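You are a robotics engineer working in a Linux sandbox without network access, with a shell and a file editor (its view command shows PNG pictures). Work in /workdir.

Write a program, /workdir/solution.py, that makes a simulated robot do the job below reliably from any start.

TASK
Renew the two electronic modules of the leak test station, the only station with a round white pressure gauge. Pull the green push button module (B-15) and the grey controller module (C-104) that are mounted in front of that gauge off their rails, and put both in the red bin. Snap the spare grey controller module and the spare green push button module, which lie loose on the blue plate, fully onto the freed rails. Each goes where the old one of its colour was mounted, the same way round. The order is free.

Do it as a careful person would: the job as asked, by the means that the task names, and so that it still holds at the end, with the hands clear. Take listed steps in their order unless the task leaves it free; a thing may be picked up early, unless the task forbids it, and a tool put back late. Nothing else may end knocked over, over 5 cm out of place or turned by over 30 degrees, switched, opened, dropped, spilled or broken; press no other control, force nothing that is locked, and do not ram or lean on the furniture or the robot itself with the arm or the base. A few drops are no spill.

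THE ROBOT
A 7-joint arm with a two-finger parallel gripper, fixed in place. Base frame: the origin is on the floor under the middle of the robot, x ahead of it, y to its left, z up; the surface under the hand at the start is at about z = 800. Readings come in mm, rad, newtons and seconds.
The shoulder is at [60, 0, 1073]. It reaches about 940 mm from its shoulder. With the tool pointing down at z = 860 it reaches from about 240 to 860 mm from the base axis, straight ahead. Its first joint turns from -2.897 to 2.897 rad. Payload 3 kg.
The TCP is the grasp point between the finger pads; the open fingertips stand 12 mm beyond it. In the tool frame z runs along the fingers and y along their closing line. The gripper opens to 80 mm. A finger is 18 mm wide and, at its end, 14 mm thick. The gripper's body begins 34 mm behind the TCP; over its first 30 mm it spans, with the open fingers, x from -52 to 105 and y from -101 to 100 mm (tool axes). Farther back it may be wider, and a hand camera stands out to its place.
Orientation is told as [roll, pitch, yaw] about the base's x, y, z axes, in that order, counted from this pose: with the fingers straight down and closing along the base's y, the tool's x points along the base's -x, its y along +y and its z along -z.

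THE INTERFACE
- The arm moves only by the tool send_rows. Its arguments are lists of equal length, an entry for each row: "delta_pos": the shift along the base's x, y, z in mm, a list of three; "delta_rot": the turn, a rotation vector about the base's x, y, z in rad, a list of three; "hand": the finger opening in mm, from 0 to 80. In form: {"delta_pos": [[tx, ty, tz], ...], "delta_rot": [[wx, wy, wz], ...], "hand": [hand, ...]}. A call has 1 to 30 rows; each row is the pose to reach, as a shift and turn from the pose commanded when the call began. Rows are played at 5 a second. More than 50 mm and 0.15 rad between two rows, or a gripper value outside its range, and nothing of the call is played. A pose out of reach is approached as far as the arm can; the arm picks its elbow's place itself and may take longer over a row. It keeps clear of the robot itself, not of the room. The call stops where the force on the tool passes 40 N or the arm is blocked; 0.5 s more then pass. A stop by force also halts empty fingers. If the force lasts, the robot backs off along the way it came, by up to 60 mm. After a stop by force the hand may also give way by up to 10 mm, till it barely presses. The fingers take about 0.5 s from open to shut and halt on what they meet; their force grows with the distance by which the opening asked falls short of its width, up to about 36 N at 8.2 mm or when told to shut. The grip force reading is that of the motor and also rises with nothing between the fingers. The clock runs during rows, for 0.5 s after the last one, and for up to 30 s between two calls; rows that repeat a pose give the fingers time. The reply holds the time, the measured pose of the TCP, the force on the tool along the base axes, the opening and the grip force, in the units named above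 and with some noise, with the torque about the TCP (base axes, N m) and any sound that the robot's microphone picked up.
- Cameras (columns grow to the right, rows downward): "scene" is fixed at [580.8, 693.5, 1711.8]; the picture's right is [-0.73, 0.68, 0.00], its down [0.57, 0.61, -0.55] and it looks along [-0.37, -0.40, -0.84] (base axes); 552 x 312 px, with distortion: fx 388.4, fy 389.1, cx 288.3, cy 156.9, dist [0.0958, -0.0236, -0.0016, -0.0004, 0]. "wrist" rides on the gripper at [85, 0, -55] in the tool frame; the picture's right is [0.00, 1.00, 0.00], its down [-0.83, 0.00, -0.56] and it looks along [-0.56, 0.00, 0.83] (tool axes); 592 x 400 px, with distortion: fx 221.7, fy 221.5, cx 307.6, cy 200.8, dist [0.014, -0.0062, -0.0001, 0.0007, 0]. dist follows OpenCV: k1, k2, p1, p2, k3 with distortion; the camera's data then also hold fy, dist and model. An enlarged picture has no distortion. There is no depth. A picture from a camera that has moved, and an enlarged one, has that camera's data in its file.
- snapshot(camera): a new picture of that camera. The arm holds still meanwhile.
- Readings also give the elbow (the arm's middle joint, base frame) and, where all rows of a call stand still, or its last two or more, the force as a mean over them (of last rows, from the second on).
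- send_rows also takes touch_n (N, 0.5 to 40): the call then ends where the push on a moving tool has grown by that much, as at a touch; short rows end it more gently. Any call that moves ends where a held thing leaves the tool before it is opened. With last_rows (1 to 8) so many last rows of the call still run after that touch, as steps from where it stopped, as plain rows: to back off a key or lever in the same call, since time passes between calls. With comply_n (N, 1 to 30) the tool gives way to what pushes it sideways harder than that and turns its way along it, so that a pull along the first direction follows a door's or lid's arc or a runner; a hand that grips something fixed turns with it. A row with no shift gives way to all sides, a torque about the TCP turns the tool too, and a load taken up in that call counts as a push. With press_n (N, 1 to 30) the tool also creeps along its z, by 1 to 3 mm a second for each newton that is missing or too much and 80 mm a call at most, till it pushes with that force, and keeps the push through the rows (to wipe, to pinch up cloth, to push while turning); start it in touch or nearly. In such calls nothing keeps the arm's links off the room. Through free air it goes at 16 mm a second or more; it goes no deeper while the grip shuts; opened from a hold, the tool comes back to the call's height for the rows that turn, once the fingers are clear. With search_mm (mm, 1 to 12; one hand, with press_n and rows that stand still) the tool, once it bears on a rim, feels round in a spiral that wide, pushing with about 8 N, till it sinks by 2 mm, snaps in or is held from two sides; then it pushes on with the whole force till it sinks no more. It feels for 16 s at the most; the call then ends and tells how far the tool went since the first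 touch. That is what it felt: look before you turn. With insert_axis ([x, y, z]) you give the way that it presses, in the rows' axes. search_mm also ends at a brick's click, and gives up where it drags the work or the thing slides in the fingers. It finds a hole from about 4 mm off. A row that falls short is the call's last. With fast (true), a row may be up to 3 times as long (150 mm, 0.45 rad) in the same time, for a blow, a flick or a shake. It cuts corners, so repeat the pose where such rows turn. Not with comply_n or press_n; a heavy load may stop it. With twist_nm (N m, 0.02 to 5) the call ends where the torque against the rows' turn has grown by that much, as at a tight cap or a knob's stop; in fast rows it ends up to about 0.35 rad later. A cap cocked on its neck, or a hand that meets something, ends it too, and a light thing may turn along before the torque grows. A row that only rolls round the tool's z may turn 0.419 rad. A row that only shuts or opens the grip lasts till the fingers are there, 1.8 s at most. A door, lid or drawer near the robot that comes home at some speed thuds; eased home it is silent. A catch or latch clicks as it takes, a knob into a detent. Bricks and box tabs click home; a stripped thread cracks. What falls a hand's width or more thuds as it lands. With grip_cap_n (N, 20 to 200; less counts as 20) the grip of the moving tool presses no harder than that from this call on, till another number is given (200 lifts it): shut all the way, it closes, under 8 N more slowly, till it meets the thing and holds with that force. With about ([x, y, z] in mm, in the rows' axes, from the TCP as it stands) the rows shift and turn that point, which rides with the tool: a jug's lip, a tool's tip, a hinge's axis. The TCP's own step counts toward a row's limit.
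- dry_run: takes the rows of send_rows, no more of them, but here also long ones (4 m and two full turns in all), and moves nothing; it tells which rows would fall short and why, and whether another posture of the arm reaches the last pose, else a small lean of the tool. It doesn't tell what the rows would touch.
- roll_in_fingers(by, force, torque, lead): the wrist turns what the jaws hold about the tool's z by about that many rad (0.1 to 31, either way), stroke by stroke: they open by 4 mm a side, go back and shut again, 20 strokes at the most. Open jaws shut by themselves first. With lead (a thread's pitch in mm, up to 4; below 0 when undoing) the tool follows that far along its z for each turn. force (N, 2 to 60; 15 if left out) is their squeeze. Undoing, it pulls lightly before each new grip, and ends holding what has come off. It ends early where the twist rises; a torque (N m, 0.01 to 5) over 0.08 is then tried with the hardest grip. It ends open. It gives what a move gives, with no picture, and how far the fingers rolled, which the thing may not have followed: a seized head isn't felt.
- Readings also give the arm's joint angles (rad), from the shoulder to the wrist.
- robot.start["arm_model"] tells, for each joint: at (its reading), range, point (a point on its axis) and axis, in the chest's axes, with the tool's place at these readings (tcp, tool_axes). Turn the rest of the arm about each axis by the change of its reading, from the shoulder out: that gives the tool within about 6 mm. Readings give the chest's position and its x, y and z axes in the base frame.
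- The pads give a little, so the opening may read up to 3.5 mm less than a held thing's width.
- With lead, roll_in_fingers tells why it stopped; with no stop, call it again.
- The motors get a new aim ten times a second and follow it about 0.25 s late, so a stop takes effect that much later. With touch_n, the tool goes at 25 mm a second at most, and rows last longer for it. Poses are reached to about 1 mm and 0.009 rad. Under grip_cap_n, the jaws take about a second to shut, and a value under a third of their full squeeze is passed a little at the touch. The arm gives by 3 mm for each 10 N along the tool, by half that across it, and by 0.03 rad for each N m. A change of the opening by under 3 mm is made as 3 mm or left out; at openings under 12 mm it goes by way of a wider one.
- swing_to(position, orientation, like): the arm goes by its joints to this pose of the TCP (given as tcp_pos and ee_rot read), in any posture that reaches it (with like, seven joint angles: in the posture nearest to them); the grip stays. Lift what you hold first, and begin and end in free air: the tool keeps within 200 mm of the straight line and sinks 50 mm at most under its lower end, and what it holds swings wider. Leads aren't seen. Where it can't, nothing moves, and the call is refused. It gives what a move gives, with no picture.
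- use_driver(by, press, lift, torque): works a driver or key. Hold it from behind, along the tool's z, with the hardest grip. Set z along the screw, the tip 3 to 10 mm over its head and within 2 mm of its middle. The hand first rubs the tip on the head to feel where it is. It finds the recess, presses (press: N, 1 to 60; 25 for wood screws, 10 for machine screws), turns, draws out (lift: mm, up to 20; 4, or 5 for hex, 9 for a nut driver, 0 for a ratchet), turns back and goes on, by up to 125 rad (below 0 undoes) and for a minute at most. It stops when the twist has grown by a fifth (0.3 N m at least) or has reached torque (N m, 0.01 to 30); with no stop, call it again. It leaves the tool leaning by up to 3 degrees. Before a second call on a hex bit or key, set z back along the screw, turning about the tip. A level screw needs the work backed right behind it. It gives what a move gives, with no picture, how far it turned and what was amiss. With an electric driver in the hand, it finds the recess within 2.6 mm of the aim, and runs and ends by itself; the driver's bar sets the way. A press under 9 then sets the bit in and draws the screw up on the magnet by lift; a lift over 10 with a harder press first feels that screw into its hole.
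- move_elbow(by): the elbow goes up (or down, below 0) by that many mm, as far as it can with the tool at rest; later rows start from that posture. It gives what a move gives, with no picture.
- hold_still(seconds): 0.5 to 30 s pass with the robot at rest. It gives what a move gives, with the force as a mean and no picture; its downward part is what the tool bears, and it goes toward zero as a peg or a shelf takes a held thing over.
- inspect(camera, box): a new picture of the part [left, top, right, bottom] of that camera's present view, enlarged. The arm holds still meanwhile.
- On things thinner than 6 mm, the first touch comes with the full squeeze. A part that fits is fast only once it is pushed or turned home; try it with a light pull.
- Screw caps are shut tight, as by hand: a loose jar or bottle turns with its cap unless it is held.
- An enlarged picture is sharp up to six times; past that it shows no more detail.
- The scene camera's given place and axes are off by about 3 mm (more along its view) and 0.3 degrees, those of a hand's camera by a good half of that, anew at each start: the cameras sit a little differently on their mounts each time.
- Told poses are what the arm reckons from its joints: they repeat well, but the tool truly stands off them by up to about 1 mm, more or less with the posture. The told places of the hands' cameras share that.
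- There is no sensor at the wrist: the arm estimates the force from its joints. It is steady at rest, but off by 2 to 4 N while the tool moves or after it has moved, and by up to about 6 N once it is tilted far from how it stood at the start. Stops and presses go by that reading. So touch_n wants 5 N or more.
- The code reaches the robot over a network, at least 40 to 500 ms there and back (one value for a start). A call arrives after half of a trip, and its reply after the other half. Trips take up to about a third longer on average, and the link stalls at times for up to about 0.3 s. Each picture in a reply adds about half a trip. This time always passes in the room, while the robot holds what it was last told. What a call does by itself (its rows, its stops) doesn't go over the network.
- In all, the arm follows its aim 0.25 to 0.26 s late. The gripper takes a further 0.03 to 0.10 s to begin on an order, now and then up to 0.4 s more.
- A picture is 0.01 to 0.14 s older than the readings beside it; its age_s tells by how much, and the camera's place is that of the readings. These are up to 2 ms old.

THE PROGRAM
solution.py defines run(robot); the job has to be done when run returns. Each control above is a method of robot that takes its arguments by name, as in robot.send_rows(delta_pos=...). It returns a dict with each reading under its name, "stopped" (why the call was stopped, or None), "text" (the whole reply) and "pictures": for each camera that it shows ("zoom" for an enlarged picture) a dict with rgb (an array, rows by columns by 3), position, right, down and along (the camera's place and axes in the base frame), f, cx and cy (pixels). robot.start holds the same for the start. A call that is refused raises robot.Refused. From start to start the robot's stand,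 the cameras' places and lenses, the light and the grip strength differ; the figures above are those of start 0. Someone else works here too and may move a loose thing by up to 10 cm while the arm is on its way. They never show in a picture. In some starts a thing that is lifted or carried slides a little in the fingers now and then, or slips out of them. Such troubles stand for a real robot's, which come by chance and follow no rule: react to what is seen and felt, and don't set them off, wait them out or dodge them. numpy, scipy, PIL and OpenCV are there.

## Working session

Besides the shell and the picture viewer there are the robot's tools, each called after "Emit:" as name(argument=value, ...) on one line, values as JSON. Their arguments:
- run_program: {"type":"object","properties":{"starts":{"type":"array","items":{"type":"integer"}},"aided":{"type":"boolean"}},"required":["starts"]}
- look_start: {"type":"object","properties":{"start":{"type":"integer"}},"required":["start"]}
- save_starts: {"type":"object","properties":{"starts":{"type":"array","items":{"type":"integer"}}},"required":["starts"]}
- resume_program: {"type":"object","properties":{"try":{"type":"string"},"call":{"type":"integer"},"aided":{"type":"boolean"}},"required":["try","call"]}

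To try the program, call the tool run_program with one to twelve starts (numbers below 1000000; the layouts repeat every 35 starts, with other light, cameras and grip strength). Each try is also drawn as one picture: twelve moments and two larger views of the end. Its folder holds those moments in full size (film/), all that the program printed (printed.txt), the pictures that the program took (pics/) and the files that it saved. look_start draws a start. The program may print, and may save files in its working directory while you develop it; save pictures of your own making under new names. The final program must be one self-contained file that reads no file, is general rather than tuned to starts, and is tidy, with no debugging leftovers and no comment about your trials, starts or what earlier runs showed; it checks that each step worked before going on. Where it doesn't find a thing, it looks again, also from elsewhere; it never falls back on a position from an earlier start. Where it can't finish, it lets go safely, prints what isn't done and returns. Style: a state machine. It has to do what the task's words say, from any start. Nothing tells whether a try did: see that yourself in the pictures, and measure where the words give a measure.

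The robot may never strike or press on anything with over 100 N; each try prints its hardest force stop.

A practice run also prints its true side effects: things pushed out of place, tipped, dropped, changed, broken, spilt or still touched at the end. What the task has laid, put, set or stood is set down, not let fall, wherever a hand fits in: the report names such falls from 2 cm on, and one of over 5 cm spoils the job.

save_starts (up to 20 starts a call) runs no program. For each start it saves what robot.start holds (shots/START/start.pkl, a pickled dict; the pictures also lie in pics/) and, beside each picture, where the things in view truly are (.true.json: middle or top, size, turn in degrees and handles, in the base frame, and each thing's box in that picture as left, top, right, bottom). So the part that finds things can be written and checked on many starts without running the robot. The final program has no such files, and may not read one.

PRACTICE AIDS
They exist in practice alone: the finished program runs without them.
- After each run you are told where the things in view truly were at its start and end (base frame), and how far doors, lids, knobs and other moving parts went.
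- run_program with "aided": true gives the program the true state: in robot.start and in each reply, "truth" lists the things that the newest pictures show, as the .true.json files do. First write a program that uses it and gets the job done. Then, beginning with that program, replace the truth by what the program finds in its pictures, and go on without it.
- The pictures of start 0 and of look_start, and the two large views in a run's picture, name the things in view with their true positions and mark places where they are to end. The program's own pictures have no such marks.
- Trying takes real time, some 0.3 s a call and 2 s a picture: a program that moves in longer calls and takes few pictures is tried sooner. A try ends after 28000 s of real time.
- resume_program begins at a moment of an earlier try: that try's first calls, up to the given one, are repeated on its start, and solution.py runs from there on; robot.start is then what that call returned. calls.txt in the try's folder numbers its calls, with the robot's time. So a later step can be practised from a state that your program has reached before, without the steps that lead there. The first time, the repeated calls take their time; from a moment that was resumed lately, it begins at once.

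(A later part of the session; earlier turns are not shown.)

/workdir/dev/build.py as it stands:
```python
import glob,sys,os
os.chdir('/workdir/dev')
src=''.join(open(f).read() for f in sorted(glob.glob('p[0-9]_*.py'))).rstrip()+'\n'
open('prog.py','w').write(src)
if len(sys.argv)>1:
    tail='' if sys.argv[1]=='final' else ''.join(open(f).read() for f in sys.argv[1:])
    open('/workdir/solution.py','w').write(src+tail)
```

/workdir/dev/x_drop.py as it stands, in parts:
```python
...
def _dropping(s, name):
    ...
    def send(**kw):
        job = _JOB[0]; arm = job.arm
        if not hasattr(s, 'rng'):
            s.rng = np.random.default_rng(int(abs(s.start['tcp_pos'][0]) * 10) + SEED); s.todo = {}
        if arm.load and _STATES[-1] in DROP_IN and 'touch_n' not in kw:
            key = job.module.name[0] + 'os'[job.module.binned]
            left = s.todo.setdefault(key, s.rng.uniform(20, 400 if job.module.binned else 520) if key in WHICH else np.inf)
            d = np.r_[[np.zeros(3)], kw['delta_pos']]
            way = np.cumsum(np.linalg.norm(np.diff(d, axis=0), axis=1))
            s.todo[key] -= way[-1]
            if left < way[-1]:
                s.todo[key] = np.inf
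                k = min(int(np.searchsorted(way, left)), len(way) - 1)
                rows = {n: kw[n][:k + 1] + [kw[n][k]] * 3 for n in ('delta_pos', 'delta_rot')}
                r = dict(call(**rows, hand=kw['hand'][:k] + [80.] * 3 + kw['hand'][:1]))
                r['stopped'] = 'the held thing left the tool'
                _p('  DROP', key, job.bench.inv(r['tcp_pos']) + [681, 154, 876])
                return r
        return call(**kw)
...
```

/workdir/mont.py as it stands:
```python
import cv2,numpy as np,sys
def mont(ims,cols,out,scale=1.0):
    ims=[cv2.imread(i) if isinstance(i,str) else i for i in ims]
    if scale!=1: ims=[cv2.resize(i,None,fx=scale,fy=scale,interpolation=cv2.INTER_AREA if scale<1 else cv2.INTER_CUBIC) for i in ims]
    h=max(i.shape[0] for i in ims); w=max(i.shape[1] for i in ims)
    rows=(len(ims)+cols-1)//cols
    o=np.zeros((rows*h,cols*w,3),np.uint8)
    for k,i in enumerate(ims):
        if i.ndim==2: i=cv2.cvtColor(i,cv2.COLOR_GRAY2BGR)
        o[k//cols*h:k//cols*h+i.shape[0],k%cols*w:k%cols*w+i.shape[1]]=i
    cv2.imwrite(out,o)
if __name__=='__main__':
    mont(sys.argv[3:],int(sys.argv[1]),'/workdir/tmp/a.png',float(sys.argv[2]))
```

```bash
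cd /workdir/dev && cat p1_geometry.py p2_models.py p3_vision.py
```

```text
"""Renews the push button module and the controller module of the leak test station.

Things are found by laying simple solid models over the hand camera's pictures.
Lengths are in mm, angles in rad, forces in N.
"""
import itertools
from collections import Counter, namedtuple
from contextlib import suppress

import cv2
import numpy as np
from scipy.ndimage import gaussian_filter
from scipy.spatial import ConvexHull
from scipy.spatial.transform import Rotation

# ---------------------------------------------------------------- geometry

X, Y, Z = np.eye(3)


def turn(vector):
    return Rotation.from_rotvec(vector).as_matrix()


def rotation_vector(matrix):
    return Rotation.from_matrix(matrix).as_rotvec()


def unit(vector):
    return np.asarray(vector, float) / np.linalg.norm(vector)


def bearing(vector):
    return np.arctan2(vector[1], vector[0])


def level_distance(a, b):
    return np.linalg.norm((a - b)[:2])


class Pose:
    """A rigid placement with rotation R and position p; calling it places points."""

    def __init__(self, R=np.eye(3), p=(0, 0, 0)):
        self.R, self.p = np.array(R, float), np.array(p, float)

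    def __call__(self, points):
        return np.asarray(points, float) @ self.R.T + self.p

    def __matmul__(self, other):
        return Pose(self.R @ other.R, self(other.p))

    @property
    def inv(self):
        return Pose(self.R.T, -self.p @ self.R)

    def shifted(self, shift):
        return Pose(self.R, self.p + shift)

    def turned(self, vector, about):
        R = turn(vector)
        return Pose(R @ self.R, R @ (self.p - about) + about)

    def near(self, other, distance, angle):
        return (np.linalg.norm(self.p - other.p) < distance
                and np.linalg.norm(rotation_vector(self.R @ other.R.T)) < angle)


class Prism:
    """A convex outline drawn out from low to high along one axis."""

    def __init__(self, colour, outline, axis, low, high):
        outline = np.array(outline, float)
        n = len(outline)
        sides = (np.roll(outline, -1, 0) - outline)[:, ::-1] * [1, -1]
        outward = np.sign(np.sum(sides * (outline - outline.mean(0)), 1))
        sides *= (outward / np.linalg.norm(sides, axis=1))[:, None]
        i = np.arange(n)
        j = (i + 1) % n
        self.colour = colour
        self.corners = np.r_[np.insert(outline, axis, low, 1), np.insert(outline, axis, high, 1)]
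        self.normals = np.r_[np.insert(sides, axis, 0, 1), [-np.eye(3)[axis], np.eye(3)[axis]]]
        self.offsets = (self.normals @ self.corners.T).max(1)
        self.edges = self.corners[np.r_[np.c_[i, j], np.c_[i, j] + n, np.c_[j, j + n]]]
        self.flanks = self.normals[np.r_[np.c_[i, [n] * n], np.c_[i, [n + 1] * n], np.c_[i, j]]]


def box(colour, x, y, z):
    return Prism(colour, [(x[0], y[0]), (x[1], y[0]), (x[1], y[1]), (x[0], y[1])], 2, *sorted(z))


def rod(colour, x, y, radius, z):
    angles = np.arange(14) * np.pi / 7
    return Prism(colour, np.c_[x + radius * np.cos(angles), y + radius * np.sin(angles)], 2, *z)


class Shape:
    """A rigid thing made of prisms, with points strung along its edges."""

    def __init__(self, parts, spacing=2.):
        self.parts, self.spacing = parts, spacing
        self.colours = np.array([part.colour for part in parts], float)
        self.corners, self.normals, self.offsets, edges, flanks = (
            np.concatenate([getattr(part, name) for part in parts])
            for name in ('corners', 'normals', 'offsets', 'edges', 'flanks'))
        self.firsts = np.cumsum([0] + [len(part.offsets) for part in parts[:-1]])
        self.middle = (self.corners.min(0) + self.corners.max(0)) / 2
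        self.radius = np.linalg.norm(self.corners - self.middle, axis=1).max()
        spans = edges[:, 1] - edges[:, 0]
        lengths = np.linalg.norm(spans, axis=1)
        counts = np.round(lengths / spacing).astype(int)
        edge = np.repeat(np.arange(len(edges)), counts)
        shares = np.concatenate([(np.arange(count) + .5) / count for count in counts if count])
        self.points = edges[edge, 0] + spans[edge] * shares[:, None]
        self.tangents = spans[edge] / lengths[edge, None]
        self.flanks = flanks[edge]

    def cast(self, origin, rays):
        """Where each ray first hits, in ray lengths (inf for a miss), and which part."""
        slope = np.float32(self.normals @ rays.T)
        slope[np.abs(slope) < 1e-7] = 1e-7
        t = np.float32(self.offsets - self.normals @ origin)[:, None] / slope
        enter = np.maximum.reduceat(np.where(slope < 0, t, -np.inf), self.firsts)
        leave = np.minimum.reduceat(np.where(slope > 0, t, np.inf), self.firsts)
        enter[(enter >= leave) | (enter <= 0)] = np.inf
        return enter.min(0), enter.argmin(0)

    def gap(self, points):
        """The least distance of the points from the shape; negative inside it."""
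        points = points[np.linalg.norm(points - self.middle, axis=1) < self.radius + 30]
        heights = self.normals @ points.T - self.offsets[:, None]
        return np.maximum.reduceat(heights, self.firsts).min(initial=30)

    def bottom(self, pose):
        return pose(self.corners)[:, 2].min()

    def stood(self, R, spot):
        """The pose with rotation R that has the shape's middle over the spot and its bottom on it."""
        pose = Pose(R, spot - R @ self.middle)
        return pose.shifted(Z * (spot[2] - self.bottom(pose)))


def clearance(shape, pose, others):
    """The least distance between a placed shape and some other (shape, pose) pairs."""
    least = np.inf
    for other, place in others:
        relative = place.inv @ pose
        least = min(least, other.gap(relative(shape.points)), shape.gap(relative.inv(other.points)))
    return least


# ---------------------------------------------------------------- models
# A module's axes: z up from its feet, x to its back, y along its rail.

GREEN, BOARD, LIME = (45, 84, 64), (6, 32, 15), (5, 75, 42)
RED, BIN_RED, PLUM = (108, 22, 13), (66, 5, 4), (42, 27, 30)
DARK, GREY, WHITE, BAND = (31, 32, 31), (82, 85, 82), (125, 126, 123), (28, 43, 52)


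def feet(colour, inner, reach):
    """The ribs that clasp the rail."""
    return [box(colour, (-inner - 4.8, -inner), (-reach, reach), (0, 5.7)),
            box(colour, (inner, inner + 4.8), (-reach, -5.3), (0, 5.7)),
            box(colour, (inner, inner + 4.8), (5.3, reach), (0, 5.7))]


BUTTON_MODULE = Shape([
    Prism(GREEN, [(-28, 5.7), (28, 5.7), (35.6, 15.6), (35.6, 30.9), (32.6, 31.6), (-30.4, 31.6),
                  (-35.6, 26.7), (-35.6, 15.6)], 1, -40.1, 40.1),
    *[box(GREEN, (-36.2, 36.2), (side * 40.1, side * 43), (9.8, 32.9)) for side in (-1, 1)],
    box(BOARD, (-28.3, 31.5), (-40.1, 40.1), (31.6, 33)),
    box(DARK, (18.7, 29.6), (-35.8, 35.8), (33, 43.4)),
    box(PLUM, (-15.5, -2.4), (-33.8, -15.2), (33, 45.9)),
    *[box(DARK, (-16.5, -1.3), (y - 7.6, y + 7.6), (33, 38.8)) for y in (0, 22.9)],
    rod(RED, -8.9, 0, 6.7, (38.8, 46.3)),
    rod(LIME, -8.9, 22.9, 6.7, (38.8, 46.3)),
    rod(DARK, 8.5, -20, 4.2, (33, 49.1)),
    rod(RED, 8.5, -31, 3.1, (33, 45)),
    *feet(GREEN, 18.4, 40)])

CONTROLLER = Shape([
    Prism(GREY, [(-32, 5.7), (32, 5.7), (32, 76), (27.3, 81.7), (-23.9, 81.7), (-32, 71.8)], 1, -34.7, 34.7),
    box(BAND, (14.7, 24.7), (-33, 33), (81.7, 81.8)),
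    box(WHITE, (-17.9, -5.6), (5.3, 30.8), (81.7, 81.8)),
    rod(DARK, -3.9, -14.8, 9.4, (81.7, 86.5)),
    box(GREEN, (-37.7, -32), (-32, 32), (21.8, 28.7)),
    *feet(GREY, 18.8, 33)])

BIN_FLOOR = 4
BIN = Shape([
    box(BIN_RED, (-70.5, 70.5), (-113, 113), (0, BIN_FLOOR)),
    *[Prism(BIN_RED, [(side * 68, 0), (side * 70.5, 0), (side * 75, 125), (side * 72.5, 125)], 1, -116, 116)
      for side in (-1, 1)],
    Prism(BIN_RED, [(-110.5, 0), (-113, 0), (-117.5, 125), (-115, 125)], 0, -72.5, 72.5),
    Prism(BIN_RED, [(110.5, 0), (113, 0), (115.5, 65), (113, 65)], 0, -70.5, 70.5),
    *[box(BIN_RED, (side * 62, side * 72.5), (113.5, 117), (65, 125)) for side in (-1, 1)],
    box(BIN_RED, (-69, 69), (-114, -105), (109, 117))], spacing=4)


def fingers(opening):
    parts = []
    for side in (-1, 1):
        pad, plate, back, base, knee, elbow = side * (opening / 2 + np.array([.2, 9, 14.4, 11.7, 15.4, 26]))
        parts += [box(DARK, (-9.3, 9.3), (pad, plate), (-4.8, 10)),
                  box(WHITE, (-9.3, 9.3), (plate, back), (-4.8, 10)),
                  Prism(WHITE, [(plate, -4.8), (back, -4.8), (elbow, -20.5), (knee, -20.5)], 0, -9.3, 9.3),
                  box(WHITE, (-10.3, 10.3), (base, elbow), (-36, -23.5))]
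    return parts


PALM = box(WHITE, (-21, 21), (-101, 101), (-105, -34))
WRIST = [Prism(DARK, [(76, -63), (96, -50), (110, -70), (90, -84)], 1, -18, 18),
         box(DARK, (21, 90), (-8, 8), (-95, -72)),
         box(DARK, (-52, -21), (-20, 20), (-82, -46)),
         box(WHITE, (-50, 50), (-50, 50), (-260, -105))]


def hand(opening):
    return Shape(fingers(opening) + [PALM] + WRIST, spacing=5)


# ---------------------------------------------------------------- vision

def tone(rgb):
    return np.log(np.float32(rgb) + 12)


class View:
    """A picture without distortion, its camera, and the (shape, pose) pairs that may hide things in it."""

    def __init__(self, picture, pose, blockers=()):
        self.pose, self.blockers = pose, list(blockers)
        self.focus = np.array([picture['f'], picture.get('fy', picture['f'])], float)
        self.centre = np.array([picture['cx'], picture['cy']], float)
        self.rgb = np.ascontiguousarray(picture['rgb'])
        if 'dist' in picture:
            camera = np.r_[np.c_[np.diag(self.focus), self.centre], [Z]]
            self.rgb = cv2.undistort(self.rgb, camera, np.array(picture['dist'], float))
        self.size = np.array(self.rgb.shape[1::-1])

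    def project(self, points):
        local = self.pose.inv(points)
        return local[..., :2] / np.maximum(local[..., 2:], 1) * self.focus + self.centre

    def rays(self, pixels):
        return np.insert((pixels - self.centre) / self.focus, 2, 1, -1) @ self.pose.R.T

    def at_height(self, pixels, z):
        rays = self.rays(pixels)
        return self.pose.p + rays * (z - self.pose.p[2]) / np.minimum(rays[..., 2:], -1e-3)

    def scale(self, points):
        """Millimetres per pixel at these points."""
        return self.pose.inv(points)[..., 2] / self.focus[0]

    def shows(self, points):
        pixels = self.project(points)
        return np.all((pixels > 4) & (pixels < self.size - 5), -1)

    def cast(self, shape, pose, rays):
        return shape.cast(pose.inv(self.pose.p), rays @ pose.R)

    def blocked_at(self, rays):
        return np.min([np.full(len(rays), np.inf)] + [self.cast(*other, rays)[0] for other in self.blockers], 0)


def visible_edges(shape, pose, view):
    """The edge points in view: their places, their pixels and the edges' normals in the picture."""
    points = pose(shape.points)
    facing = np.einsum('nij,nj->ni', shape.flanks, shape.points - pose.inv(view.pose.p)) < 0
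    sharp = np.sum(shape.flanks[:, 0] * shape.flanks[:, 1], 1) < .85
    keep = np.flatnonzero((facing[:, 0] ^ facing[:, 1] | facing[:, 0] & sharp) & view.shows(points))
    rays = points[keep] - view.pose.p
    keep = keep[view.cast(shape, pose, rays)[0] > 1 - .5 / np.linalg.norm(rays, axis=1)]
    pixels = view.project(points[keep])
    along = view.project(points[keep] + .1 * shape.tangents[keep] @ pose.R.T) - pixels
    return points[keep], pixels, along[:, ::-1] * [1, -1] / (np.linalg.norm(along, axis=1)[:, None] + 1e-9)


def match_edges(shape, pose, view, reach):
    """Seeks each model edge across itself; gives its points, their gradients, offsets in mm and weights."""
    points, pixels, normals = visible_edges(shape, pose, view)
    free = view.blocked_at(points - view.pose.p) > 1
    points, pixels, normals = points[free], pixels[free], normals[free]
    if len(points) < 10:
        return np.zeros((0, 3)), np.zeros((0, 3)), np.zeros(0), np.zeros(0)
    scale = view.scale(points)
    across = .6 * normals / scale[:, None]
    (before, first), (after, second) = (view.cast(shape, pose, view.rays(pixels + side * across))
                                        for side in (-1, 1))
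    expected = (tone(shape.colours[second]) - tone(shape.colours[first])) * np.isfinite(before + after)[:, None]
    contrast = np.linalg.norm(expected, axis=1)[:, None]

    pitch = max(reach / 8 / np.median(scale), .5)
    steps = np.arange(-13, 14) * pitch
    image = cv2.GaussianBlur(tone(view.rgb), (0, 0), max(.9 * pitch, .6))
    lines = pixels[:, None] + steps[:, None] * normals[:, None]
    profile = np.mean([cv2.remap(image, np.float32(lines + side * across[:, None, ::-1] * [1, -1]), None,
                                 cv2.INTER_LINEAR, borderMode=cv2.BORDER_REPLICATE) for side in (-1, 0, 1)], 0)
    change = profile[:, 2:] - profile[:, :-2]
    strength = np.where(contrast > .6, np.einsum('nkc,nc->nk', change, expected / (contrast + 1e-9)).clip(0),
                        np.linalg.norm(change, axis=2))
    left, middle, right, steps = strength[:, :-2], strength[:, 1:-1], strength[:, 2:], steps[2:-2]
    merit = (middle >= left) * (middle > right) * np.sqrt(middle) * np.exp(-(steps / (8 * pitch)) ** 2)
    best = merit.argmax(1)
    a, b, c = (values[np.arange(len(best)), best] for values in (left, middle, right))
    offsets = (steps[best] + pitch * np.clip(.5 * (a - c) / (a - 2 * b + c - 1e-9), -.5, .5)) * scale
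    weights = np.clip((b - .03) / .1, 0, 1) * (merit.max(1) > 0)
    local = view.pose.inv(points)
    gradients = np.c_[normals, -np.sum(normals * local[:, :2], 1) / local[:, 2]] @ view.pose.R.T
    return points, gradients, offsets, weights


ANY_WAY = np.eye(6)     # rows of shift and turn that a fit may combine
SHIFTING, STANDING = ANY_WAY[:3], ANY_WAY[[0, 1, 2, 5]]
SEEN, SURE = .52, .72     # shares of matched edges


def fit(shape, pose, views, reaches=(4, 2.5, 1.5, 1, 1), freedom=ANY_WAY):
    """Moves the model's edges onto the pictures' edges; gives the pose and the share of edges matched."""
    for reach in reaches:
        about = pose(shape.middle)
        points, gradients, offsets, weights = map(
            np.concatenate, zip(*(match_edges(shape, pose, view, reach) for view in views)))
        if len(points) < 30:
            return pose, 0.
        J = np.c_[gradients, np.cross(points - about, gradients) / shape.radius] @ freedom.T @ freedom
        misses = offsets
        for width in (1, .7, .5, .35, .3, .3):
            trust = weights / (1 + (misses / (width * reach)) ** 2) ** 2
            step = np.linalg.solve(J.T @ (J * trust[:, None]) + .5 * np.eye(6), J.T @ (offsets * trust))
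            misses = offsets - J @ step
        pose = pose.turned(step[3:] / shape.radius, about).shifted(step[:3])
    return pose, np.mean(weights * np.exp(-.5 * (misses / (.4 * reach)) ** 2))


TILE = 100


def likelihood(image, colour):
    """How likely a surface of this colour gives each pixel's tone, in any shade and with any sheen."""
    total = weights = 0
    for shade, (sheen, share) in itertools.product(np.linspace(-1, 1, 11), ((0, 6), (12, 2), (30, 1), (55, 1))):
        weight = share * np.exp(-.5 * (shade / .45) ** 2)
        miss = image - tone(np.multiply(colour, np.exp(shade)) + sheen)
        total, weights = total + weight * np.exp(-.5 * np.sum(miss ** 2, 2) / .13 ** 2), weights + weight
    return total / weights / (2.5 * .13) ** 3


class Evidence:
    """Coarse maps of a view that tell how well a shape's colours and edges suit each place."""
    MARGIN = 64

    def __init__(self, shape, view, spots):
        self.shape, self.view = Shape(shape.parts, 2 * shape.spacing), view
        scale, ground = np.median(view.scale(spots)), np.min(spots, 0)[2]
        size = np.round(view.size / max(min(shape.radius / 22, 5) / scale, 1)).astype(int)
        self.cell = view.size / size
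        self.area = self.cell.prod() * scale ** 2
        image = tone(cv2.resize(view.rgb, size, interpolation=cv2.INTER_AREA))
        bins = np.int32((image - tone(0)) / .2)
        counts = np.zeros((16, 16, 16))
        np.add.at(counts, tuple(bins.T), 1 / (size.prod() * .2 ** 3))
        common = gaussian_filter(counts, .6)[tuple(bins.T)].T + .02
        suits = {colour: np.log(.2 + .8 * likelihood(image, colour) / common).clip(max=2)
                 for colour in {part.colour for part in shape.parts}}
        maps = [suits[part.colour] for part in shape.parts]
        gy, gx = np.gradient(image, axis=(0, 1))
        energy = np.sum(gx * gx + gy * gy, 2) + .08 ** 2
        maps += [gaussian_filter(np.sum(term, 2) / energy, .6) for term in (gx * gx - gy * gy, 2 * gx * gy)]
        rays = view.rays(self.pixels(self.grid((0, 0), size)))
        free = (view.blocked_at(rays) * -rays[:, 2] > view.pose.p[2] - ground - 25).reshape(size).T
        self.maps = np.pad(np.float32(maps) * free, [(0, 0)] + [(self.MARGIN, self.MARGIN)] * 2)

    @staticmethod
    def grid(low, high):
        return np.mgrid[low[0]:high[0], low[1]:high[1]].reshape(2, -1).T

    def pixels(self, cells):
        return (cells + .5) * self.cell - .5

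    def cells(self, pixels):
        return np.int32(np.floor((pixels + .5) / self.cell))

    def slide(self, pose, span):
        """Slides the shape level by up to span mm to where it suits best; gives the score and the pose."""
        shape, view, middle = self.shape, self.view, pose(self.shape.middle)
        reach = min(int(span / self.cell[0] / view.scale(middle)), self.MARGIN // 2 - 1)
        outline = self.cells(view.project(pose(shape.corners)).clip(-reach * self.cell, view.size + reach * self.cell))
        cells = self.grid(outline.min(0), outline.max(0))
        depth, parts = view.cast(shape, pose, view.rays(self.pixels(cells)))
        cells, parts = cells[np.isfinite(depth)], parts[np.isfinite(depth)]
        _, pixels, normals = visible_edges(shape, pose, view)
        edges = self.cells(pixels)
        windows = np.lib.stride_tricks.sliding_window_view(self.maps, (2 * reach + 1,) * 2, (1, 2))
        (u, v), (eu, ev) = cells.T + self.MARGIN - reach, edges.T + self.MARGIN - reach
        nx, ny = np.float32(normals.T)
        colour = windows[parts, v, u].sum(0) * self.area
        lines = (np.tensordot(nx * nx - ny * ny, windows[-2, ev, eu], 1)
                 + np.tensordot(2 * nx * ny, windows[-1, ev, eu], 1)) * shape.spacing
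        scores = colour / 12 + lines
        shift = np.array(np.unravel_index(scores.argmax(), scores.shape))[::-1] - reach
        return scores.max(), pose.shifted(view.at_height(view.project(middle) + shift * self.cell, middle[2]) - middle)

    def climb(self, pose, axes):
        """Improves a pose by small turns about the given axes and steps along the line of sight."""
        score, pose = self.slide(pose, 30)
        for size in (1, 1, .5):
            for axis in [None, *axes]:
                middle = pose(self.shape.middle)
                trials = [pose.shifted(.04 * step * (self.view.pose.p - middle)) if axis is None
                          else pose.turned(.16 * step * axis, middle) for step in (-size, size)]
                score, pose = max([(score, pose)] + [self.slide(trial, 15) for trial in trials],
                                  key=lambda trial: trial[0])
        return score, pose


def distinct(shape, trials, most):
    """The best of some (score, pose) pairs, without near repeats."""
    kept = []
    for score, pose in sorted(trials, key=lambda trial: -trial[0]):
        if len(kept) < most and not any(np.linalg.norm(pose(shape.middle) - other(shape.middle)) < 45
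                                        and pose.near(other, np.inf, .4) for _, other in kept):
            kept.append((score, pose))
    return kept


def search(shape, view, spots, rotations, upright):
    """The likeliest poses of a shape that rests within half a tile of one of the spots, best first."""
    spots = [spot for spot in spots if view.shows(spot + Z * shape.middle[2])]
    if not spots:
        return []
    evidence = Evidence(shape, view, spots)
    trials = [evidence.slide(shape.stood(R, spot), .55 * TILE) for spot in spots for R in rotations]
    trials = [evidence.climb(pose, [Z] if upright else [Z, X, Y])
              for _, pose in distinct(shape, trials, 12 if upright else 40)]
    return [pose for _, pose in distinct(shape, trials, 20)]


DIAL_WIDTH = 39.5
Dial = namedtuple('Dial', 'merit place marked')


def dials(view):
    """Round white patches with a darker hub, best first, placed by their size as if they were the gauge."""
    pale = view.rgb.min(2)
    cells = np.dstack(np.meshgrid(*[np.linspace(-1.4, 1.4, 57)] * 2))
    ring = np.linalg.norm(cells, axis=2)
    found = []
    for level in range(50, 230, 10):
        for contour in cv2.findContours(np.uint8(pale > level), cv2.RETR_LIST, cv2.CHAIN_APPROX_NONE)[0]:
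            if len(contour) < 24:
                continue
            centre, axes, angle = cv2.fitEllipse(contour)
            if not min(axes) > max(8, .5 * max(axes)):
                continue
            stretch = turn(Z * np.radians(angle))[:2, :2] * axes / 2
            rough = np.std(np.linalg.norm((contour[:, 0] - centre) @ np.linalg.inv(stretch).T, axis=1))
            if rough > .07:
                continue
            disc = cv2.remap(pale, np.float32(cells @ stretch.T + centre), None, cv2.INTER_LINEAR)
            disc = disc / max(np.percentile(disc[ring < .85], 75), 1)
            rim, hub = np.median(disc[(ring > 1.15) & (ring < 1.4)]), disc[ring < .2].min()
            rays = view.rays(contour[::1 + len(contour) // 80, 0])
            rays /= np.linalg.norm(rays, axis=1)[:, None]
            distance = DIAL_WIDTH / (np.arccos((rays @ rays.T).min()) + .5 / view.focus[0])
            if rim < .7 and hub < .9 and 200 < distance < 1000:
                marks = cv2.connectedComponents(np.uint8((disc < .8) & (ring < .8)))[0] - 1
                found.append(Dial(2 - rim - hub - 10 * rough, view.pose.p + distance * unit(view.rays(np.array(centre))),
                                  marks >= 4 and hub < .7 and np.median(disc[ring < .8]) > .85))
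    distinct = []
    for dial in sorted(found, key=lambda dial: -dial.merit):
        if all(np.linalg.norm(view.project(dial.place) - view.project(other.place)) > 10 for other in distinct):
            distinct.append(dial)
    return distinct


def plate_points(view, z):
    """Points of the largest blue area in the view, taken to lie at height z."""
    red, green, blue = np.moveaxis(tone(cv2.blur(view.rgb, (3, 3))), 2, 0)
    mask = cv2.morphologyEx(np.uint8((blue - red > .8) & (blue - green > .25)), cv2.MORPH_OPEN, np.ones((5, 5)))
    count, labels, stats, _ = cv2.connectedComponentsWithStats(mask)
    if count < 2:
        return np.zeros((0, 3))
    return view.at_height(np.argwhere(labels == 1 + stats[1:, cv2.CC_STAT_AREA].argmax())[:, ::-1], z)
```

```bash
cd /workdir/dev && cat p4_arm.py p5_plan.py; cat dv.py rep.py
```

```text
# ---------------------------------------------------------------- arm

DOWN = np.diag([-1., 1., -1.])      # the tool's axes with the fingers down and the camera facing along x
OPEN = 80.
TOUCH = 7
WRIST_MIDDLE, WRIST_RANGE = .78, 2.7
ELBOW_ASIDE = .45                   # past this angle of the third joint the elbow is brought back up


class Dropped(Exception):
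    """The held module has left the fingers."""


class Retry(Exception):
    """A step did not work out; its state starts again."""


def facing(yaw, lean=(0, 0, 0)):
    return turn(Z * yaw) @ turn(lean) @ DOWN


def wrist_angles(pose):
    """The hand's yaw, wound the way that the last joint allows, and its lean."""
    _, _, z, w = Rotation.from_matrix(pose.R @ DOWN).as_quat()
    middle = bearing(pose.p) + WRIST_MIDDLE
    yaw = middle + (2 * np.arctan2(z, w) - middle + np.pi) % (2 * np.pi) - np.pi
    return yaw, rotation_vector(turn(-Z * yaw) @ pose.R @ DOWN)


def wrist_allows(pose):
    return abs(wrist_angles(pose)[0] - bearing(pose.p) - WRIST_MIDDLE) < WRIST_RANGE


def backed(tool, distance):
    return tool.shifted(-distance * tool.R[:, 2])


def path(waypoints, step):
    """Poses along straight lines through the waypoints, at most step mm apart."""
    poses = []
    for a, b in zip(waypoints, waypoints[1:]):
        (yaw_a, lean_a), (yaw_b, lean_b) = wrist_angles(a), wrist_angles(b)
        angle = abs(yaw_b - yaw_a) + np.linalg.norm(lean_b - lean_a)
        count = int(np.ceil(max(np.linalg.norm(b.p - a.p) / step, angle / .12)))
        poses += [Pose(facing(yaw_a + share * (yaw_b - yaw_a), lean_a + share * (lean_b - lean_a)),
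                       a.p + share * (b.p - a.p)) for share in np.linspace(0, 1, count + 1)[1:]]
    return poses


class Arm:
    """The robot's moves and pictures, and what its fingers hold."""

    def __init__(self, robot):
        self.robot, self.reply = robot, robot.start
        self.opening = OPEN
        self.load = self.in_hand = self.load_width = None
        picture = robot.start['pictures']['wrist']
        place = Pose(np.c_[picture['right'], picture['down'], picture['along']], picture['position'])
        self.camera = View(picture, self.pose.inv @ place)      # in the tool's axes
        self.calibrated = self.heard_snap = False

    @property
    def pose(self):
        return Pose(Rotation.from_euler('xyz', self.reply['ee_rot']).as_matrix() @ DOWN, self.reply['tcp_pos'])

    @property
    def width(self):
        return self.reply['gripper_width']

    @property
    def load_pose(self):
        return self.pose @ self.in_hand

    def rows(self, poses):
        start = self.pose
        return dict(delta_pos=[(pose.p - start.p).tolist() for pose in poses],
                    delta_rot=[rotation_vector(pose.R @ start.R.T).tolist() for pose in poses],
                    hand=[float(self.opening)] * len(poses))

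    def send(self, poses, **guards):
        """Plays one call; tells whether it was stopped."""
        self.reply = self.robot.send_rows(**self.rows(poses), **guards)
        self.heard_snap |= 'snap' in self.reply['text']
        stopped = self.reply['stopped'] or ''
        if self.load and ('left the tool' in stopped or self.width < self.load_width - 4):
            raise Dropped
        return bool(stopped)

    def move(self, *goals, step=42, touch=None):
        """Goes through the goals; with touch, tells whether it met something that pushed back that hard."""
        poses = path([self.pose, *goals], step) + [goals[-1]]
        length = 30 if touch else 18
        for first in range(0, len(poses), length):
            part = poses[first:first + length]
            if touch:
                if self.send(part, touch_n=touch):
                    return True
            elif self.send(part) or not self.pose.near(part[-1], 15, .1):
                raise Retry(self.reply['stopped'] or 'the hand fell short of its goal')
        return False

    def settle(self, goal):
        """Goes to a goal in free air as exactly as the arm can."""
        for _ in range(3):
            self.move(goal, step=15)
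            if self.pose.near(goal, .25, .003):
                break

    def travel(self, goal, floor):
        """Goes up, across and down to the goal, crossing with the hand and its load above the floor."""
        def raised(tool):
            parts = [(hand(self.opening), tool)] + ([(self.load, tool @ self.in_hand)] if self.load else [])
            return tool.shifted(Z * max(0, *(floor - shape.bottom(pose) for shape, pose in parts)))

        if not self.pose.near(goal, 15, .15):
            self.move(raised(self.pose), raised(goal), goal)
        elif not self.pose.near(goal, 2, .02):
            self.move(goal)
        if abs(self.reply['joint angles'][2]) > ELBOW_ASIDE:
            self.reply = self.robot.move_elbow(by=200)

    def ease_off(self):
        """Takes back a downward push that is still on."""
        for _ in range(4):
            push = self.reply['wrist_force'][2]
            if push > TOUCH:
                self.move(self.pose.shifted(Z * push / 3))

    def can_reach(self, *goals):
        poses = path([self.pose, *goals], 60)
        reply = self.robot.dry_run(**self.rows(poses[::-1 - len(poses) // 30][::-1]))
        return 'would fall short' not in reply

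    def set_fingers(self, opening):
        self.opening = opening
        self.send([self.pose] * 4)

    def grip(self, shape, pose, width):
        """Closes on a shape of that width; tells whether it is held."""
        self.set_fingers(width - 11)
        if abs(self.width - width) > 4:
            return False
        self.load, self.in_hand, self.load_width = shape, self.pose.inv @ pose, self.width
        return True

    def release(self, opening=OPEN):
        self.load = None
        self.set_fingers(opening)

    def look(self, target=None, half=None, others=()):
        """A view from the hand camera, enlarged to half mm round the target if there is one."""
        tool, camera = self.pose, self.camera
        if target is None:
            picture = self.robot.snapshot(camera='wrist')['pictures']['wrist']
        else:
            local = tool.inv(target)
            size = camera.size * np.clip(2 * half / abs(camera.scale(local)) / camera.size[1], 1 / 6, 1)
            low = np.clip(camera.project(local) - size / 2, 0, camera.size - size)
            picture = self.robot.inspect(camera='wrist', box=np.int32(np.r_[low, low + size]).tolist())
            picture = picture['pictures']['zoom']
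        blockers = [(Shape(fingers(self.width) + [PALM], 50), tool), *others]
        return View(picture, tool @ camera.pose, blockers + ([(self.load, self.load_pose)] if self.load else []))

    def calibrate(self):
        """Finds from the fingers in its picture how far the camera sits off its given place."""
        view = self.look()
        view.pose, view.blockers = self.camera.pose, [(Shape([PALM], 50), Pose())]
        shape = Shape(fingers(self.width), 1)
        pose, quality = max((fit(shape, Pose(p=shift), [view], (3, 2, 1.3, 1, 1), SHIFTING)
                             for shift in itertools.product((-4, 0, 4), (-3, 0, 3), (-4, 0, 4))),
                            key=lambda trial: trial[1])
        if quality > .48:
            self.camera.pose, self.calibrated = self.camera.pose.shifted(-pose.p), True

    def see_load(self):
        """Measures how the load sits between the pads; tells whether that could be seen."""
        tool, was = self.pose, self.load_pose
        view = self.look(was(self.load.middle), 65)
        view.blockers.pop()
        x, y, z = tool.R.T
        freedom = np.r_[SHIFTING, [[0, 0, 0, *y]]]
        pose, quality = fit(self.load, was, [view], (3, 2, 1.3, 1, 1), freedom)
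        for along, down, swing in itertools.product((0, -5, 5), (0, 5, -4, 10), (0, -.12, .12)):
            if quality > SURE:
                break
            start = was.turned(swing * y, tool.p).shifted(along * x + down * z)
            trial = fit(self.load, start, [view], (5, 3, 2, 1.3, 1, 1), freedom)
            if trial[1] > quality + .03:
                pose, quality = trial
        if quality > SEEN:
            self.in_hand = tool.inv @ pose
        return quality > SEEN


# ---------------------------------------------------------------- planning

ACROSS = facing(np.pi / 2)      # the tool's axes on an upright module that is held by its front and back
PAD = 3                         # from the TCP on to the middle of the pads
UPRIGHT = .45                   # the most that a module may lean and still be taken that way
RESTS = [turn(np.pi / 2 * axis) for axis in (0 * X, X, -X, Y, -Y, 2 * X)]
BODY = Shape([PALM] + WRIST + [box(WHITE, (-105, 105), (-105, 105), (-300, -185))], 6)
Pinch = namedtuple('Pinch', 'axis width spots')
Grasp = namedtuple('Grasp', 'cost tool in_hand width')      # tool: in the module's axes


def yawed(rotations, count):
    return [turn(Z * 2 * np.pi * k / count) @ R for R in rotations for k in range(count)]


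def tilt(R):
    """How far a thing with these axes is from standing upright."""
    return np.arccos(np.clip(R[2, 2], -1, 1))


def lean_of(R):
    return np.pi - tilt(R)


def opening_for(width):
    return min(OPEN, width + 20)


class Module:
    """One kind of module: how it can be held, and where its mount, the old one and the spare are."""

    def __init__(self, name, shape, hold, pinches):
        self.name, self.shape, self.pinches = name, shape, pinches
        self.mounting_grasp = Grasp(-1, Pose(ACROSS, hold), Pose(ACROSS, hold).inv, pinches[0].width)
        self.mount = self.old = self.spare = None
        self.pulled = self.binned = self.seated = False

    @property
    def pose(self):
        """Where the one of the two lies that is to be handled next."""
        return self.spare if self.binned else self.old

    @pose.setter
    def pose(self, pose):
        setattr(self, 'spare' if self.binned else 'old', pose)

    def grasps(self, pose):
        """The ways of taking the module from above as it lies, plainest first."""
        found = [self.mounting_grasp] if tilt(pose.R) < UPRIGHT else []
        down = -pose.R[2]
        for pinch in self.pinches:
            if abs(down[pinch.axis]) > .65:
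                continue
            for spot, side, lean in itertools.product(pinch.spots, (1, -1), np.linspace(-.96, .96, 13)):
                y = side * np.eye(3)[pinch.axis]
                z = turn(lean * y) @ unit(down - y * (down @ y))
                square = Pose(np.c_[np.cross(y, z), y, z], spot - PAD * z)
                cost = abs(lean) + level_distance(pose(spot), pose(self.shape.middle)) / 50 + (pinch.width < 50)
                found += [Grasp(cost + 4 * abs(roll), square.turned(roll * square.R[:, 0], spot), square.inv, pinch.width)
                          for roll in (0, -.17, .17)]
        return sorted(found, key=lambda grasp: grasp.cost)

    def suits(self, grasp):
        """Whether nothing but the pads touches the module in this grasp."""
        held = [(self.shape, grasp.in_hand)]
        return (clearance(BODY, Pose(), held) > 4
                and clearance(Shape(fingers(grasp.width + 3), 4), Pose(), held) > 0)


def modules():
    return [Module('push button module', BUTTON_MODULE, (0, -10, 28),
                   [Pinch(0, 71, [(0, y, 23) for y in (-26, -13, 0, 13, 26)]),
                    Pinch(1, 71.5, [(24, 0, 45)]),
                    Pinch(2, 43.5, [(24, 20, 21.7)]),
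                    Pinch(2, 30, [(-29, 0, 18)])]),
            Module('controller module', CONTROLLER, (0, 0, 66),
                   [Pinch(0, 64, [(0, y, z) for y in (-19, 0, 19) for z in (45, 63)]),
                    Pinch(1, 69.5, [(x, 0, z) for x in (-16, 0, 16) for z in (21, 42, 63)])])]


def hand_fits(tool, width, obstacles):
    """Whether the open hand can come to this pose along its fingers."""
    tips = Shape(fingers(opening_for(width)), 4)
    return wrist_allows(tool) and all(clearance(shape, backed(tool, back), obstacles) > 4
                                      for back in (0, 30, 70) for shape in (tips, BODY))


def release_poses(shape, in_hand, width, contents):
    """Tool poses, in the bin's axes, from which the load can be let go in it: low and level ones first.

    Places near the low front come first as well, which leaves room for the next thing behind.
    """
    walls = Shape(BIN.parts[1:], 4)
    obstacles = [(walls, Pose()), *contents]
    tips = Shape(fingers(opening_for(width)), 4)
    choices = []
    for yaw, pitch, roll in itertools.product((0, np.pi), np.arange(6) * .11, np.arange(-3, 4) * .11):
        R = facing(yaw, (roll, pitch, 0))
        tipped = min(tilt(R @ in_hand.R @ rest.T) for rest in RESTS)
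        choices += [(tipped + .2 * lean_of(R) + yaw / 100 + lift / 25 + abs(x) / 400 - y / 300,
                     R @ in_hand.R, np.array([x, y, BIN_FLOOR + lift]))
                    for x in np.arange(-18, 19, 9) for y in np.arange(-64, 65, 8) for lift in (0, 10, 20, 35)]
    for _, R, spot in sorted(choices, key=lambda choice: choice[0]):
        pose = shape.stood(R, spot)
        tool = pose @ in_hand.inv
        if all(clearance(part, place.shifted(Z * rise), obstacles) > 4.5
               for rise in (0, 30, 60, 90) for part, place in ((BODY, tool), (tips, tool), (shape, pose))):
            yield tool


def regrasps(module, grasps, spots, obstacles):
    """(grasp, pose) pairs that lay the spare down nearer to upright and to its mount's heading, best first."""
    choices = []
    for R in [module.mount.R @ R for R in yawed(RESTS, 4)]:
        unready = 4 * (1 - R[2, 2]) + 1.5 * abs(R[2, 0]) + .3 * (1 - R[:, 0] @ module.mount.R[:, 0])
        for grasp in grasps:
            axes = R @ grasp.in_hand.R.T
            if lean_of(axes) < 1 and abs(axes[2, 1]) < .2:
                choices += [(unready + .5 * max(grasp.cost, 0) + .5 * lean_of(axes) ** 2 + .1 * rank, grasp, R, spot)
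                            for rank, spot in enumerate(spots)]
    for _, grasp, R, spot in sorted(choices, key=lambda choice: choice[0]):
        pose = module.shape.stood(R, spot)
        if hand_fits(pose @ grasp.in_hand.inv, grasp.width, obstacles):
            yield grasp, pose


import pickle,glob,sys,time,json,os
sys.path.insert(0,'/workdir')
os.system('python3 /workdir/dev/build.py')
from prog import *
from mont import mont
np.set_printoptions(linewidth=200,suppress=True)
NAME={'B':'push button module','C':'controller module','bin':'reject bin'}
S={'B':BUTTON_MODULE,'C':CONTROLLER,'bin':BIN}
def campose(p): return Pose(np.c_[p['right'],p['down'],p['along']],p['position'])
def tcp(r): return Pose(r['pose'][1],r['pose'][0])
def load(path):
    r=pickle.load(open(path,'rb')); bl=[(Shape(fingers(r['pose'][2])+[PALM],5),tcp(r))] if 'pose' in r and len(r['pose'])>2 else []
    pic=list(r['pictures'].values())[0]
    return r,View(pic,campose(pic),bl)
def true_pose(t,k):
    R=turn(Z*np.radians(t['yaw']+(180 if k=='bin' else 90))); c=np.array(t['centre'],float)
    return Pose(R,c-R@{'B':[0,0,24.7],'C':[-2.9,0,40.8],'bin':[0,0,62.3]}[k])
def nearest(r,k,p):
    return min([t for t in r['truth'] if t['name']==NAME[k]],key=lambda t:np.linalg.norm(np.array(t['centre'])-p))
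def draw(shape,pose,view,up=1,img=None,col=(255,0,255)):
    pts,pixels,_=visible_edges(shape,pose,view); pixels=pixels[view.blocked_at(pts-view.pose.p)>1]
    if img is None: img=cv2.resize(view.rgb[:,:,::-1],None,fx=up,fy=up,interpolation=cv2.INTER_CUBIC)
    for u,v in np.round((pixels+.5)*up-.5).astype(int): img[v:v+(2 if up>1 else 1),u:u+(2 if up>1 else 1)]=col
    return img
def err(T,P,sh):
    d=T.inv@P; return (d(sh.middle)-sh.middle).round(1),np.degrees(rotation_vector(d.R)).round(1)
class Replay:
    """Gives an Arm as it stood at call n of a logged run."""
    def __init__(s,run): s.log=pickle.load(open('/workdir/runs/%s/log.pkl'%run,'rb')); s.start=s.log[0][2]
    def reply(s,n): return next(r for nm,kw,r in s.log[n::-1] if 'tcp_pos' in r)
    def pose(s,n):
        r=s.reply(n); return Pose(Rotation.from_euler('xyz',r['ee_rot']).as_matrix()@DOWN,r['tcp_pos'])
    def shift(s):
        if not hasattr(s,'_sh'):
            n=next(i for i,l in enumerate(s.log) if l[0]=='snapshot')
            class R: start=s.start; snapshot=staticmethod(lambda **k:s.log[n][2])
            a=Arm(R); a.reply=s.reply(n); a.calibrate(); s._sh=a.camera.pose
        return s._sh
    def view(s,n,others=()):
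        t=s.pose(n); return View(list(s.log[n][2]['pictures'].values())[0],t@s.shift(),[(Shape(fingers(s.reply(n)['gripper_width'])+[PALM],50),t),*others])
def save(imgs,cols,name='/workdir/tmp/a.png'):
    h=max(i.shape[0] for i in imgs); w=max(i.shape[1] for i in imgs); rows=-(-len(imgs)//cols)
    M=np.zeros((rows*h,cols*w,3),np.uint8)
    for k,i in enumerate(imgs): M[k//cols*h:k//cols*h+i.shape[0],k%cols*w:k%cols*w+i.shape[1]]=i
    cv2.imwrite(name,M)
import sys,glob,re
for d in sorted(glob.glob('/workdir/runs/%s_*'%sys.argv[1])):
    L=open(d+'/trace.txt').read().split('\n')
    probes=[re.findall(r'\[([^\[\]]*)\]$',l)[0].split() for l in L if "touch_n': 12" in l]
    qs=[float(l.split(' q')[1][:4]) for l in L if ' confirm ' in l]
    print(d[14:],'probes',' '.join('(%s)'%','.join(p) for p in probes),'| seen',[l.split('seat ')[1].split(']')[0]+']' for l in L if ' seat [' in l],'| elb',sum('elbow' in l for l in L),'| hard',sum("touch_n': 27" in l for l in L),'| lowq',[q for q in qs if q<.62],'| see_fail',sum('see_load False' in l for l in L),[l.strip() for l in L if '!!' in l or 'Error' in l])
```

```bash
cd /workdir/dev && sed -i "s/if not hasattr(s, 'rng'):/if 'rng' not in s.__dict__:/" x_drop.py && python3 build.py x_log.py x_drop.py x_all.py && tail -5 ../solution.py
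```

```text
                return r
        return call(**kw)
    return send
_Rec.__getattr__ = _dropping
SEED = 0; WHICH = ('po', 'ps', 'co', 'cs')
```

Emit:
run_program(starts=[2], aided=true)

```text
start 2: the program ran to its end; ended at 182 s after 56 calls; force stops 0; side effects: buttons1 was dropped, not set down; push button module was let fall 14 cm into its place; picture: runs/022_start2/film.png
truly, at the start (base frame, mm): push button module middle [692.0, 108.0, 901.0], turned -90.0 degrees; reject bin middle [425.0, -180.0, 862.0], turned 180.0 degrees; leak test controller rail middle [673.0, 200.0, 878.0], turned -90.0 degrees; controller module middle [667.0, 200.0, 917.0], turned -90.0 degrees; spare run switch middle [446.0, 165.0, 887.0], turned to 0.0 degrees (shut 0.0, open 70.0); controller module middle [447.0, 180.0, 841.0], turned -90.0 degrees; spare start button middle [441.0, 63.0, 843.0], slid to -0.0 (shut 0.0, open 3.0); spare stop button middle [441.0, 40.0, 843.0], slid to -0.0 (shut 0.0, open 3.0); leak test data plug middle [628.0, 248.0, 917.0], turned -90.0 degrees; leak test run switch middle [666.0, 185.0, 963.0], turned to 70.0 degrees (shut 0.0, open 70.0); push button module middle [450.0, 40.0, 825.0], turned -90.0 degrees; leak test data cable middle [589.0, 234.0, 847.0]; leak test start button middle [683.0, 131.0, 920.0], slid to -0.0 (shut 0.0, open 3.0); leak test stop button middle [683.0, 108.0, 920.0], slid to -0.0 (shut 0.0, open 3.0)
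truly, at the end (base frame, mm): leak test button rail middle [695.0, 108.0, 878.0], turned -90.0 degrees; push button module middle [505.0, 97.0, 824.0], turned -69.0 degrees; reject bin middle [425.0, -180.0, 862.0], turned 180.0 degrees; leak test controller rail middle [673.0, 200.0, 878.0], turned -90.0 degrees; controller module middle [667.0, 200.0, 917.0], turned -90.0 degrees; spare run switch middle [445.0, 166.0, 887.0], turned to 0.0 degrees (shut 0.0, open 70.0); spare start button middle [429.0, 62.0, 843.0], slid to -0.0 (shut 0.0, open 3.0); spare stop button middle [433.0, 40.0, 843.0], slid to -0.0 (shut 0.0, open 3.0); leak test run switch middle [666.0, 185.0, 963.0], turned to 70.0 degrees (shut 0.0, open 70.0); controller module middle [446.0, 181.0, 841.0], turned -89.0 degrees; push button module middle [441.0, 41.0, 825.0], turned -80.0 degrees; gauging data plug middle [668.0, -58.0, 917.0], turned -90.0 degrees; leak test data plug middle [628.0, 248.0, 917.0], turned -90.0 degrees; gauging data cable middle [596.0, -45.0, 855.0]
truly, parts that move: spare run switch turns from 0 (shut) to 70 (open) degrees: 0 at the start, 0 to 0 on the way, 0 at the end; spare start button slides from 0 (shut) to 3 (open) mm: -0 at the start, -0 to -0 on the way, -0 at the end; spare stop button slides from 0 (shut) to 3 (open) mm: -0 at the start, -0 to -0 on the way, -0 at the end; leak test run switch turns from 0 (shut) to 70 (open) degrees: 70 at the start, 70 to 70 on the way, 70 at the end; leak test start button slides from 0 (shut) to 3 (open) mm: -0 at the start, -0 to -0 on the way, -0 at the end; leak test stop button slides from 0 (shut) to 3 (open) mm: -0 at the start, -0 to -0 on the way, -0 at the end; pressure knob turns from 0 (shut) to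 270 (open) degrees: 225 at the start, 225 to 225 on the way, 225 at the end; gauging run switch turns from 0 (shut) to 70 (open) degrees: 70 at the start, 70 to 70 on the way, 70 at the end
Giving up: the old push button module lies where the hand cannot take it.
Not done: the old push button module is not in the bin.
Not done: the spare push button module is not on its rail.
Not done: the old controller module is not in the bin.
Not done: the spare controller module is not on its rail.
fist filoth taol puol biol filo taol fi
```

```bash
cd /workdir && cat runs/022_start2/trace.txt; ls runs/022_start2/pics | tail -8
```

```text
#0 0 find_station push
  #5 find_gauge [ 861.2  201.5 1030.7] cam [ 84.6   1.  -54.4] 3s
  #8 confirm [690.8 107.4 876.3][ 0.   0.  -0.2] q0.81 0s
  #8 find_standing [690.8 107.4 876.3][ 0.   0.  -0.2] 9s
  #10 confirm [669.7 199.8 875.5][ 0.   0.  -0.1] q0.83 0s
  #10 find_standing [669.7 199.8 875.5][ 0.   0.  -0.1] 7s
#10 9.0 find_loose_things push
  #14 confirm [ 423.4 -179.5  802.1][ 0.   0.  -0.1] q0.62 0s
  #15 confirm [ 417.2 -180.6  846. ][  0.    0.  179.8] q0.43 0s
  #16 confirm [ 428.5 -184.1  789.4][  0.    0.  177.3] q0.35 0s
  #17 confirm [ 431.1 -186.1  799. ][  0.    0.  -58.2] q0.24 0s
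  #17 find_standing [ 423.4 -179.5  802.1][ 0.   0.  -0.1] 10s
  #19 confirm [449.5  39.2 800.8][ 0.   0.  -0.2] q0.80 0s
  #19 find_standing [449.5  39.2 800.8][ 0.   0.  -0.2] 12s
  #21 confirm [450.6 179.1 799.9][ 0.   0.  -0.1] q0.86 0s
  #21 find_standing [450.6 179.1 799.9][ 0.   0.  -0.1] 9s
#21 28.8 take_old push
    #23 elbow [ 0.6  0.4 -0.5  1.8  0.2  1.  -1.5] [ 0.6  0.4 -0.5  1.8  0.2  1.  -1.5]
  #24 confirm [691.2 108.2 876.1][-0.1 -0.1 -0.1] q0.88 0s
    #25 71.9 [691.3  98.  949.1] F [0.1 0.1 3.2] w 80.1 {'touch_n': 7}  [] 
  #26 confirm [691.5 108.  875.9][ 0.1  0.  -0.2] q0.85 0s
    #30 79.5 [691.6  98.5 904.5] F [0.4 0.4 1.7] w 80.1 {'touch_n': 7}  [] 
  #33 see_load True [  0.1 -10.4  27.3][0.3 0.1 0.1] 0s
#33 82.5 pull_old push
    #34 85.5 [691.3  98.2 920.2] F [ 0.5  0.1 -3.3] w 70.6 {}  ['heard: pop'] 
#34 85.5 bin_old push
  #36 choose_release [-26.9  47.4  48.6][ 6.3 18.9 -0. ] 2s
    #37 92.3 [575.8  43.6 984.8] F [ 2.4 -0.4 -0.8] w 59.9 {}  ['heard: click'] 
  DROP po [576.8  43.7 984.9]
  !! Dropped()
#37 92.3 find_lost push
  #42 confirm [ 423.3 -179.2  802. ][ 0.  0. -0.] q0.62 0s
  #43 confirm [446.7  40.8 798.2][0.  0.  5.1] q0.28 0s
  #45 confirm [440.7  40.5 801. ][ 0.  0. 10.] q0.77 0s
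  #45 find_standing [440.7  40.5 801. ][ 0.  0. 10.] 13s
  #46 confirm [449.6 180.5 799.7][0.  0.  0.4] q0.85 0s
  #52 examine [504.2  99.4 824.5] -> [505.   97.8 848.3][  31.8 -177.1    3.3] 31s
#52 144.1 take_old push
  !! Stuck('the old push button module lies where the hand cannot take it')
#52 144.1 finish push
059_zoom.json
059_zoom.png
061_zoom.json
061_zoom.png
064_zoom.json
064_zoom.png
066_zoom.json
066_zoom.png
```

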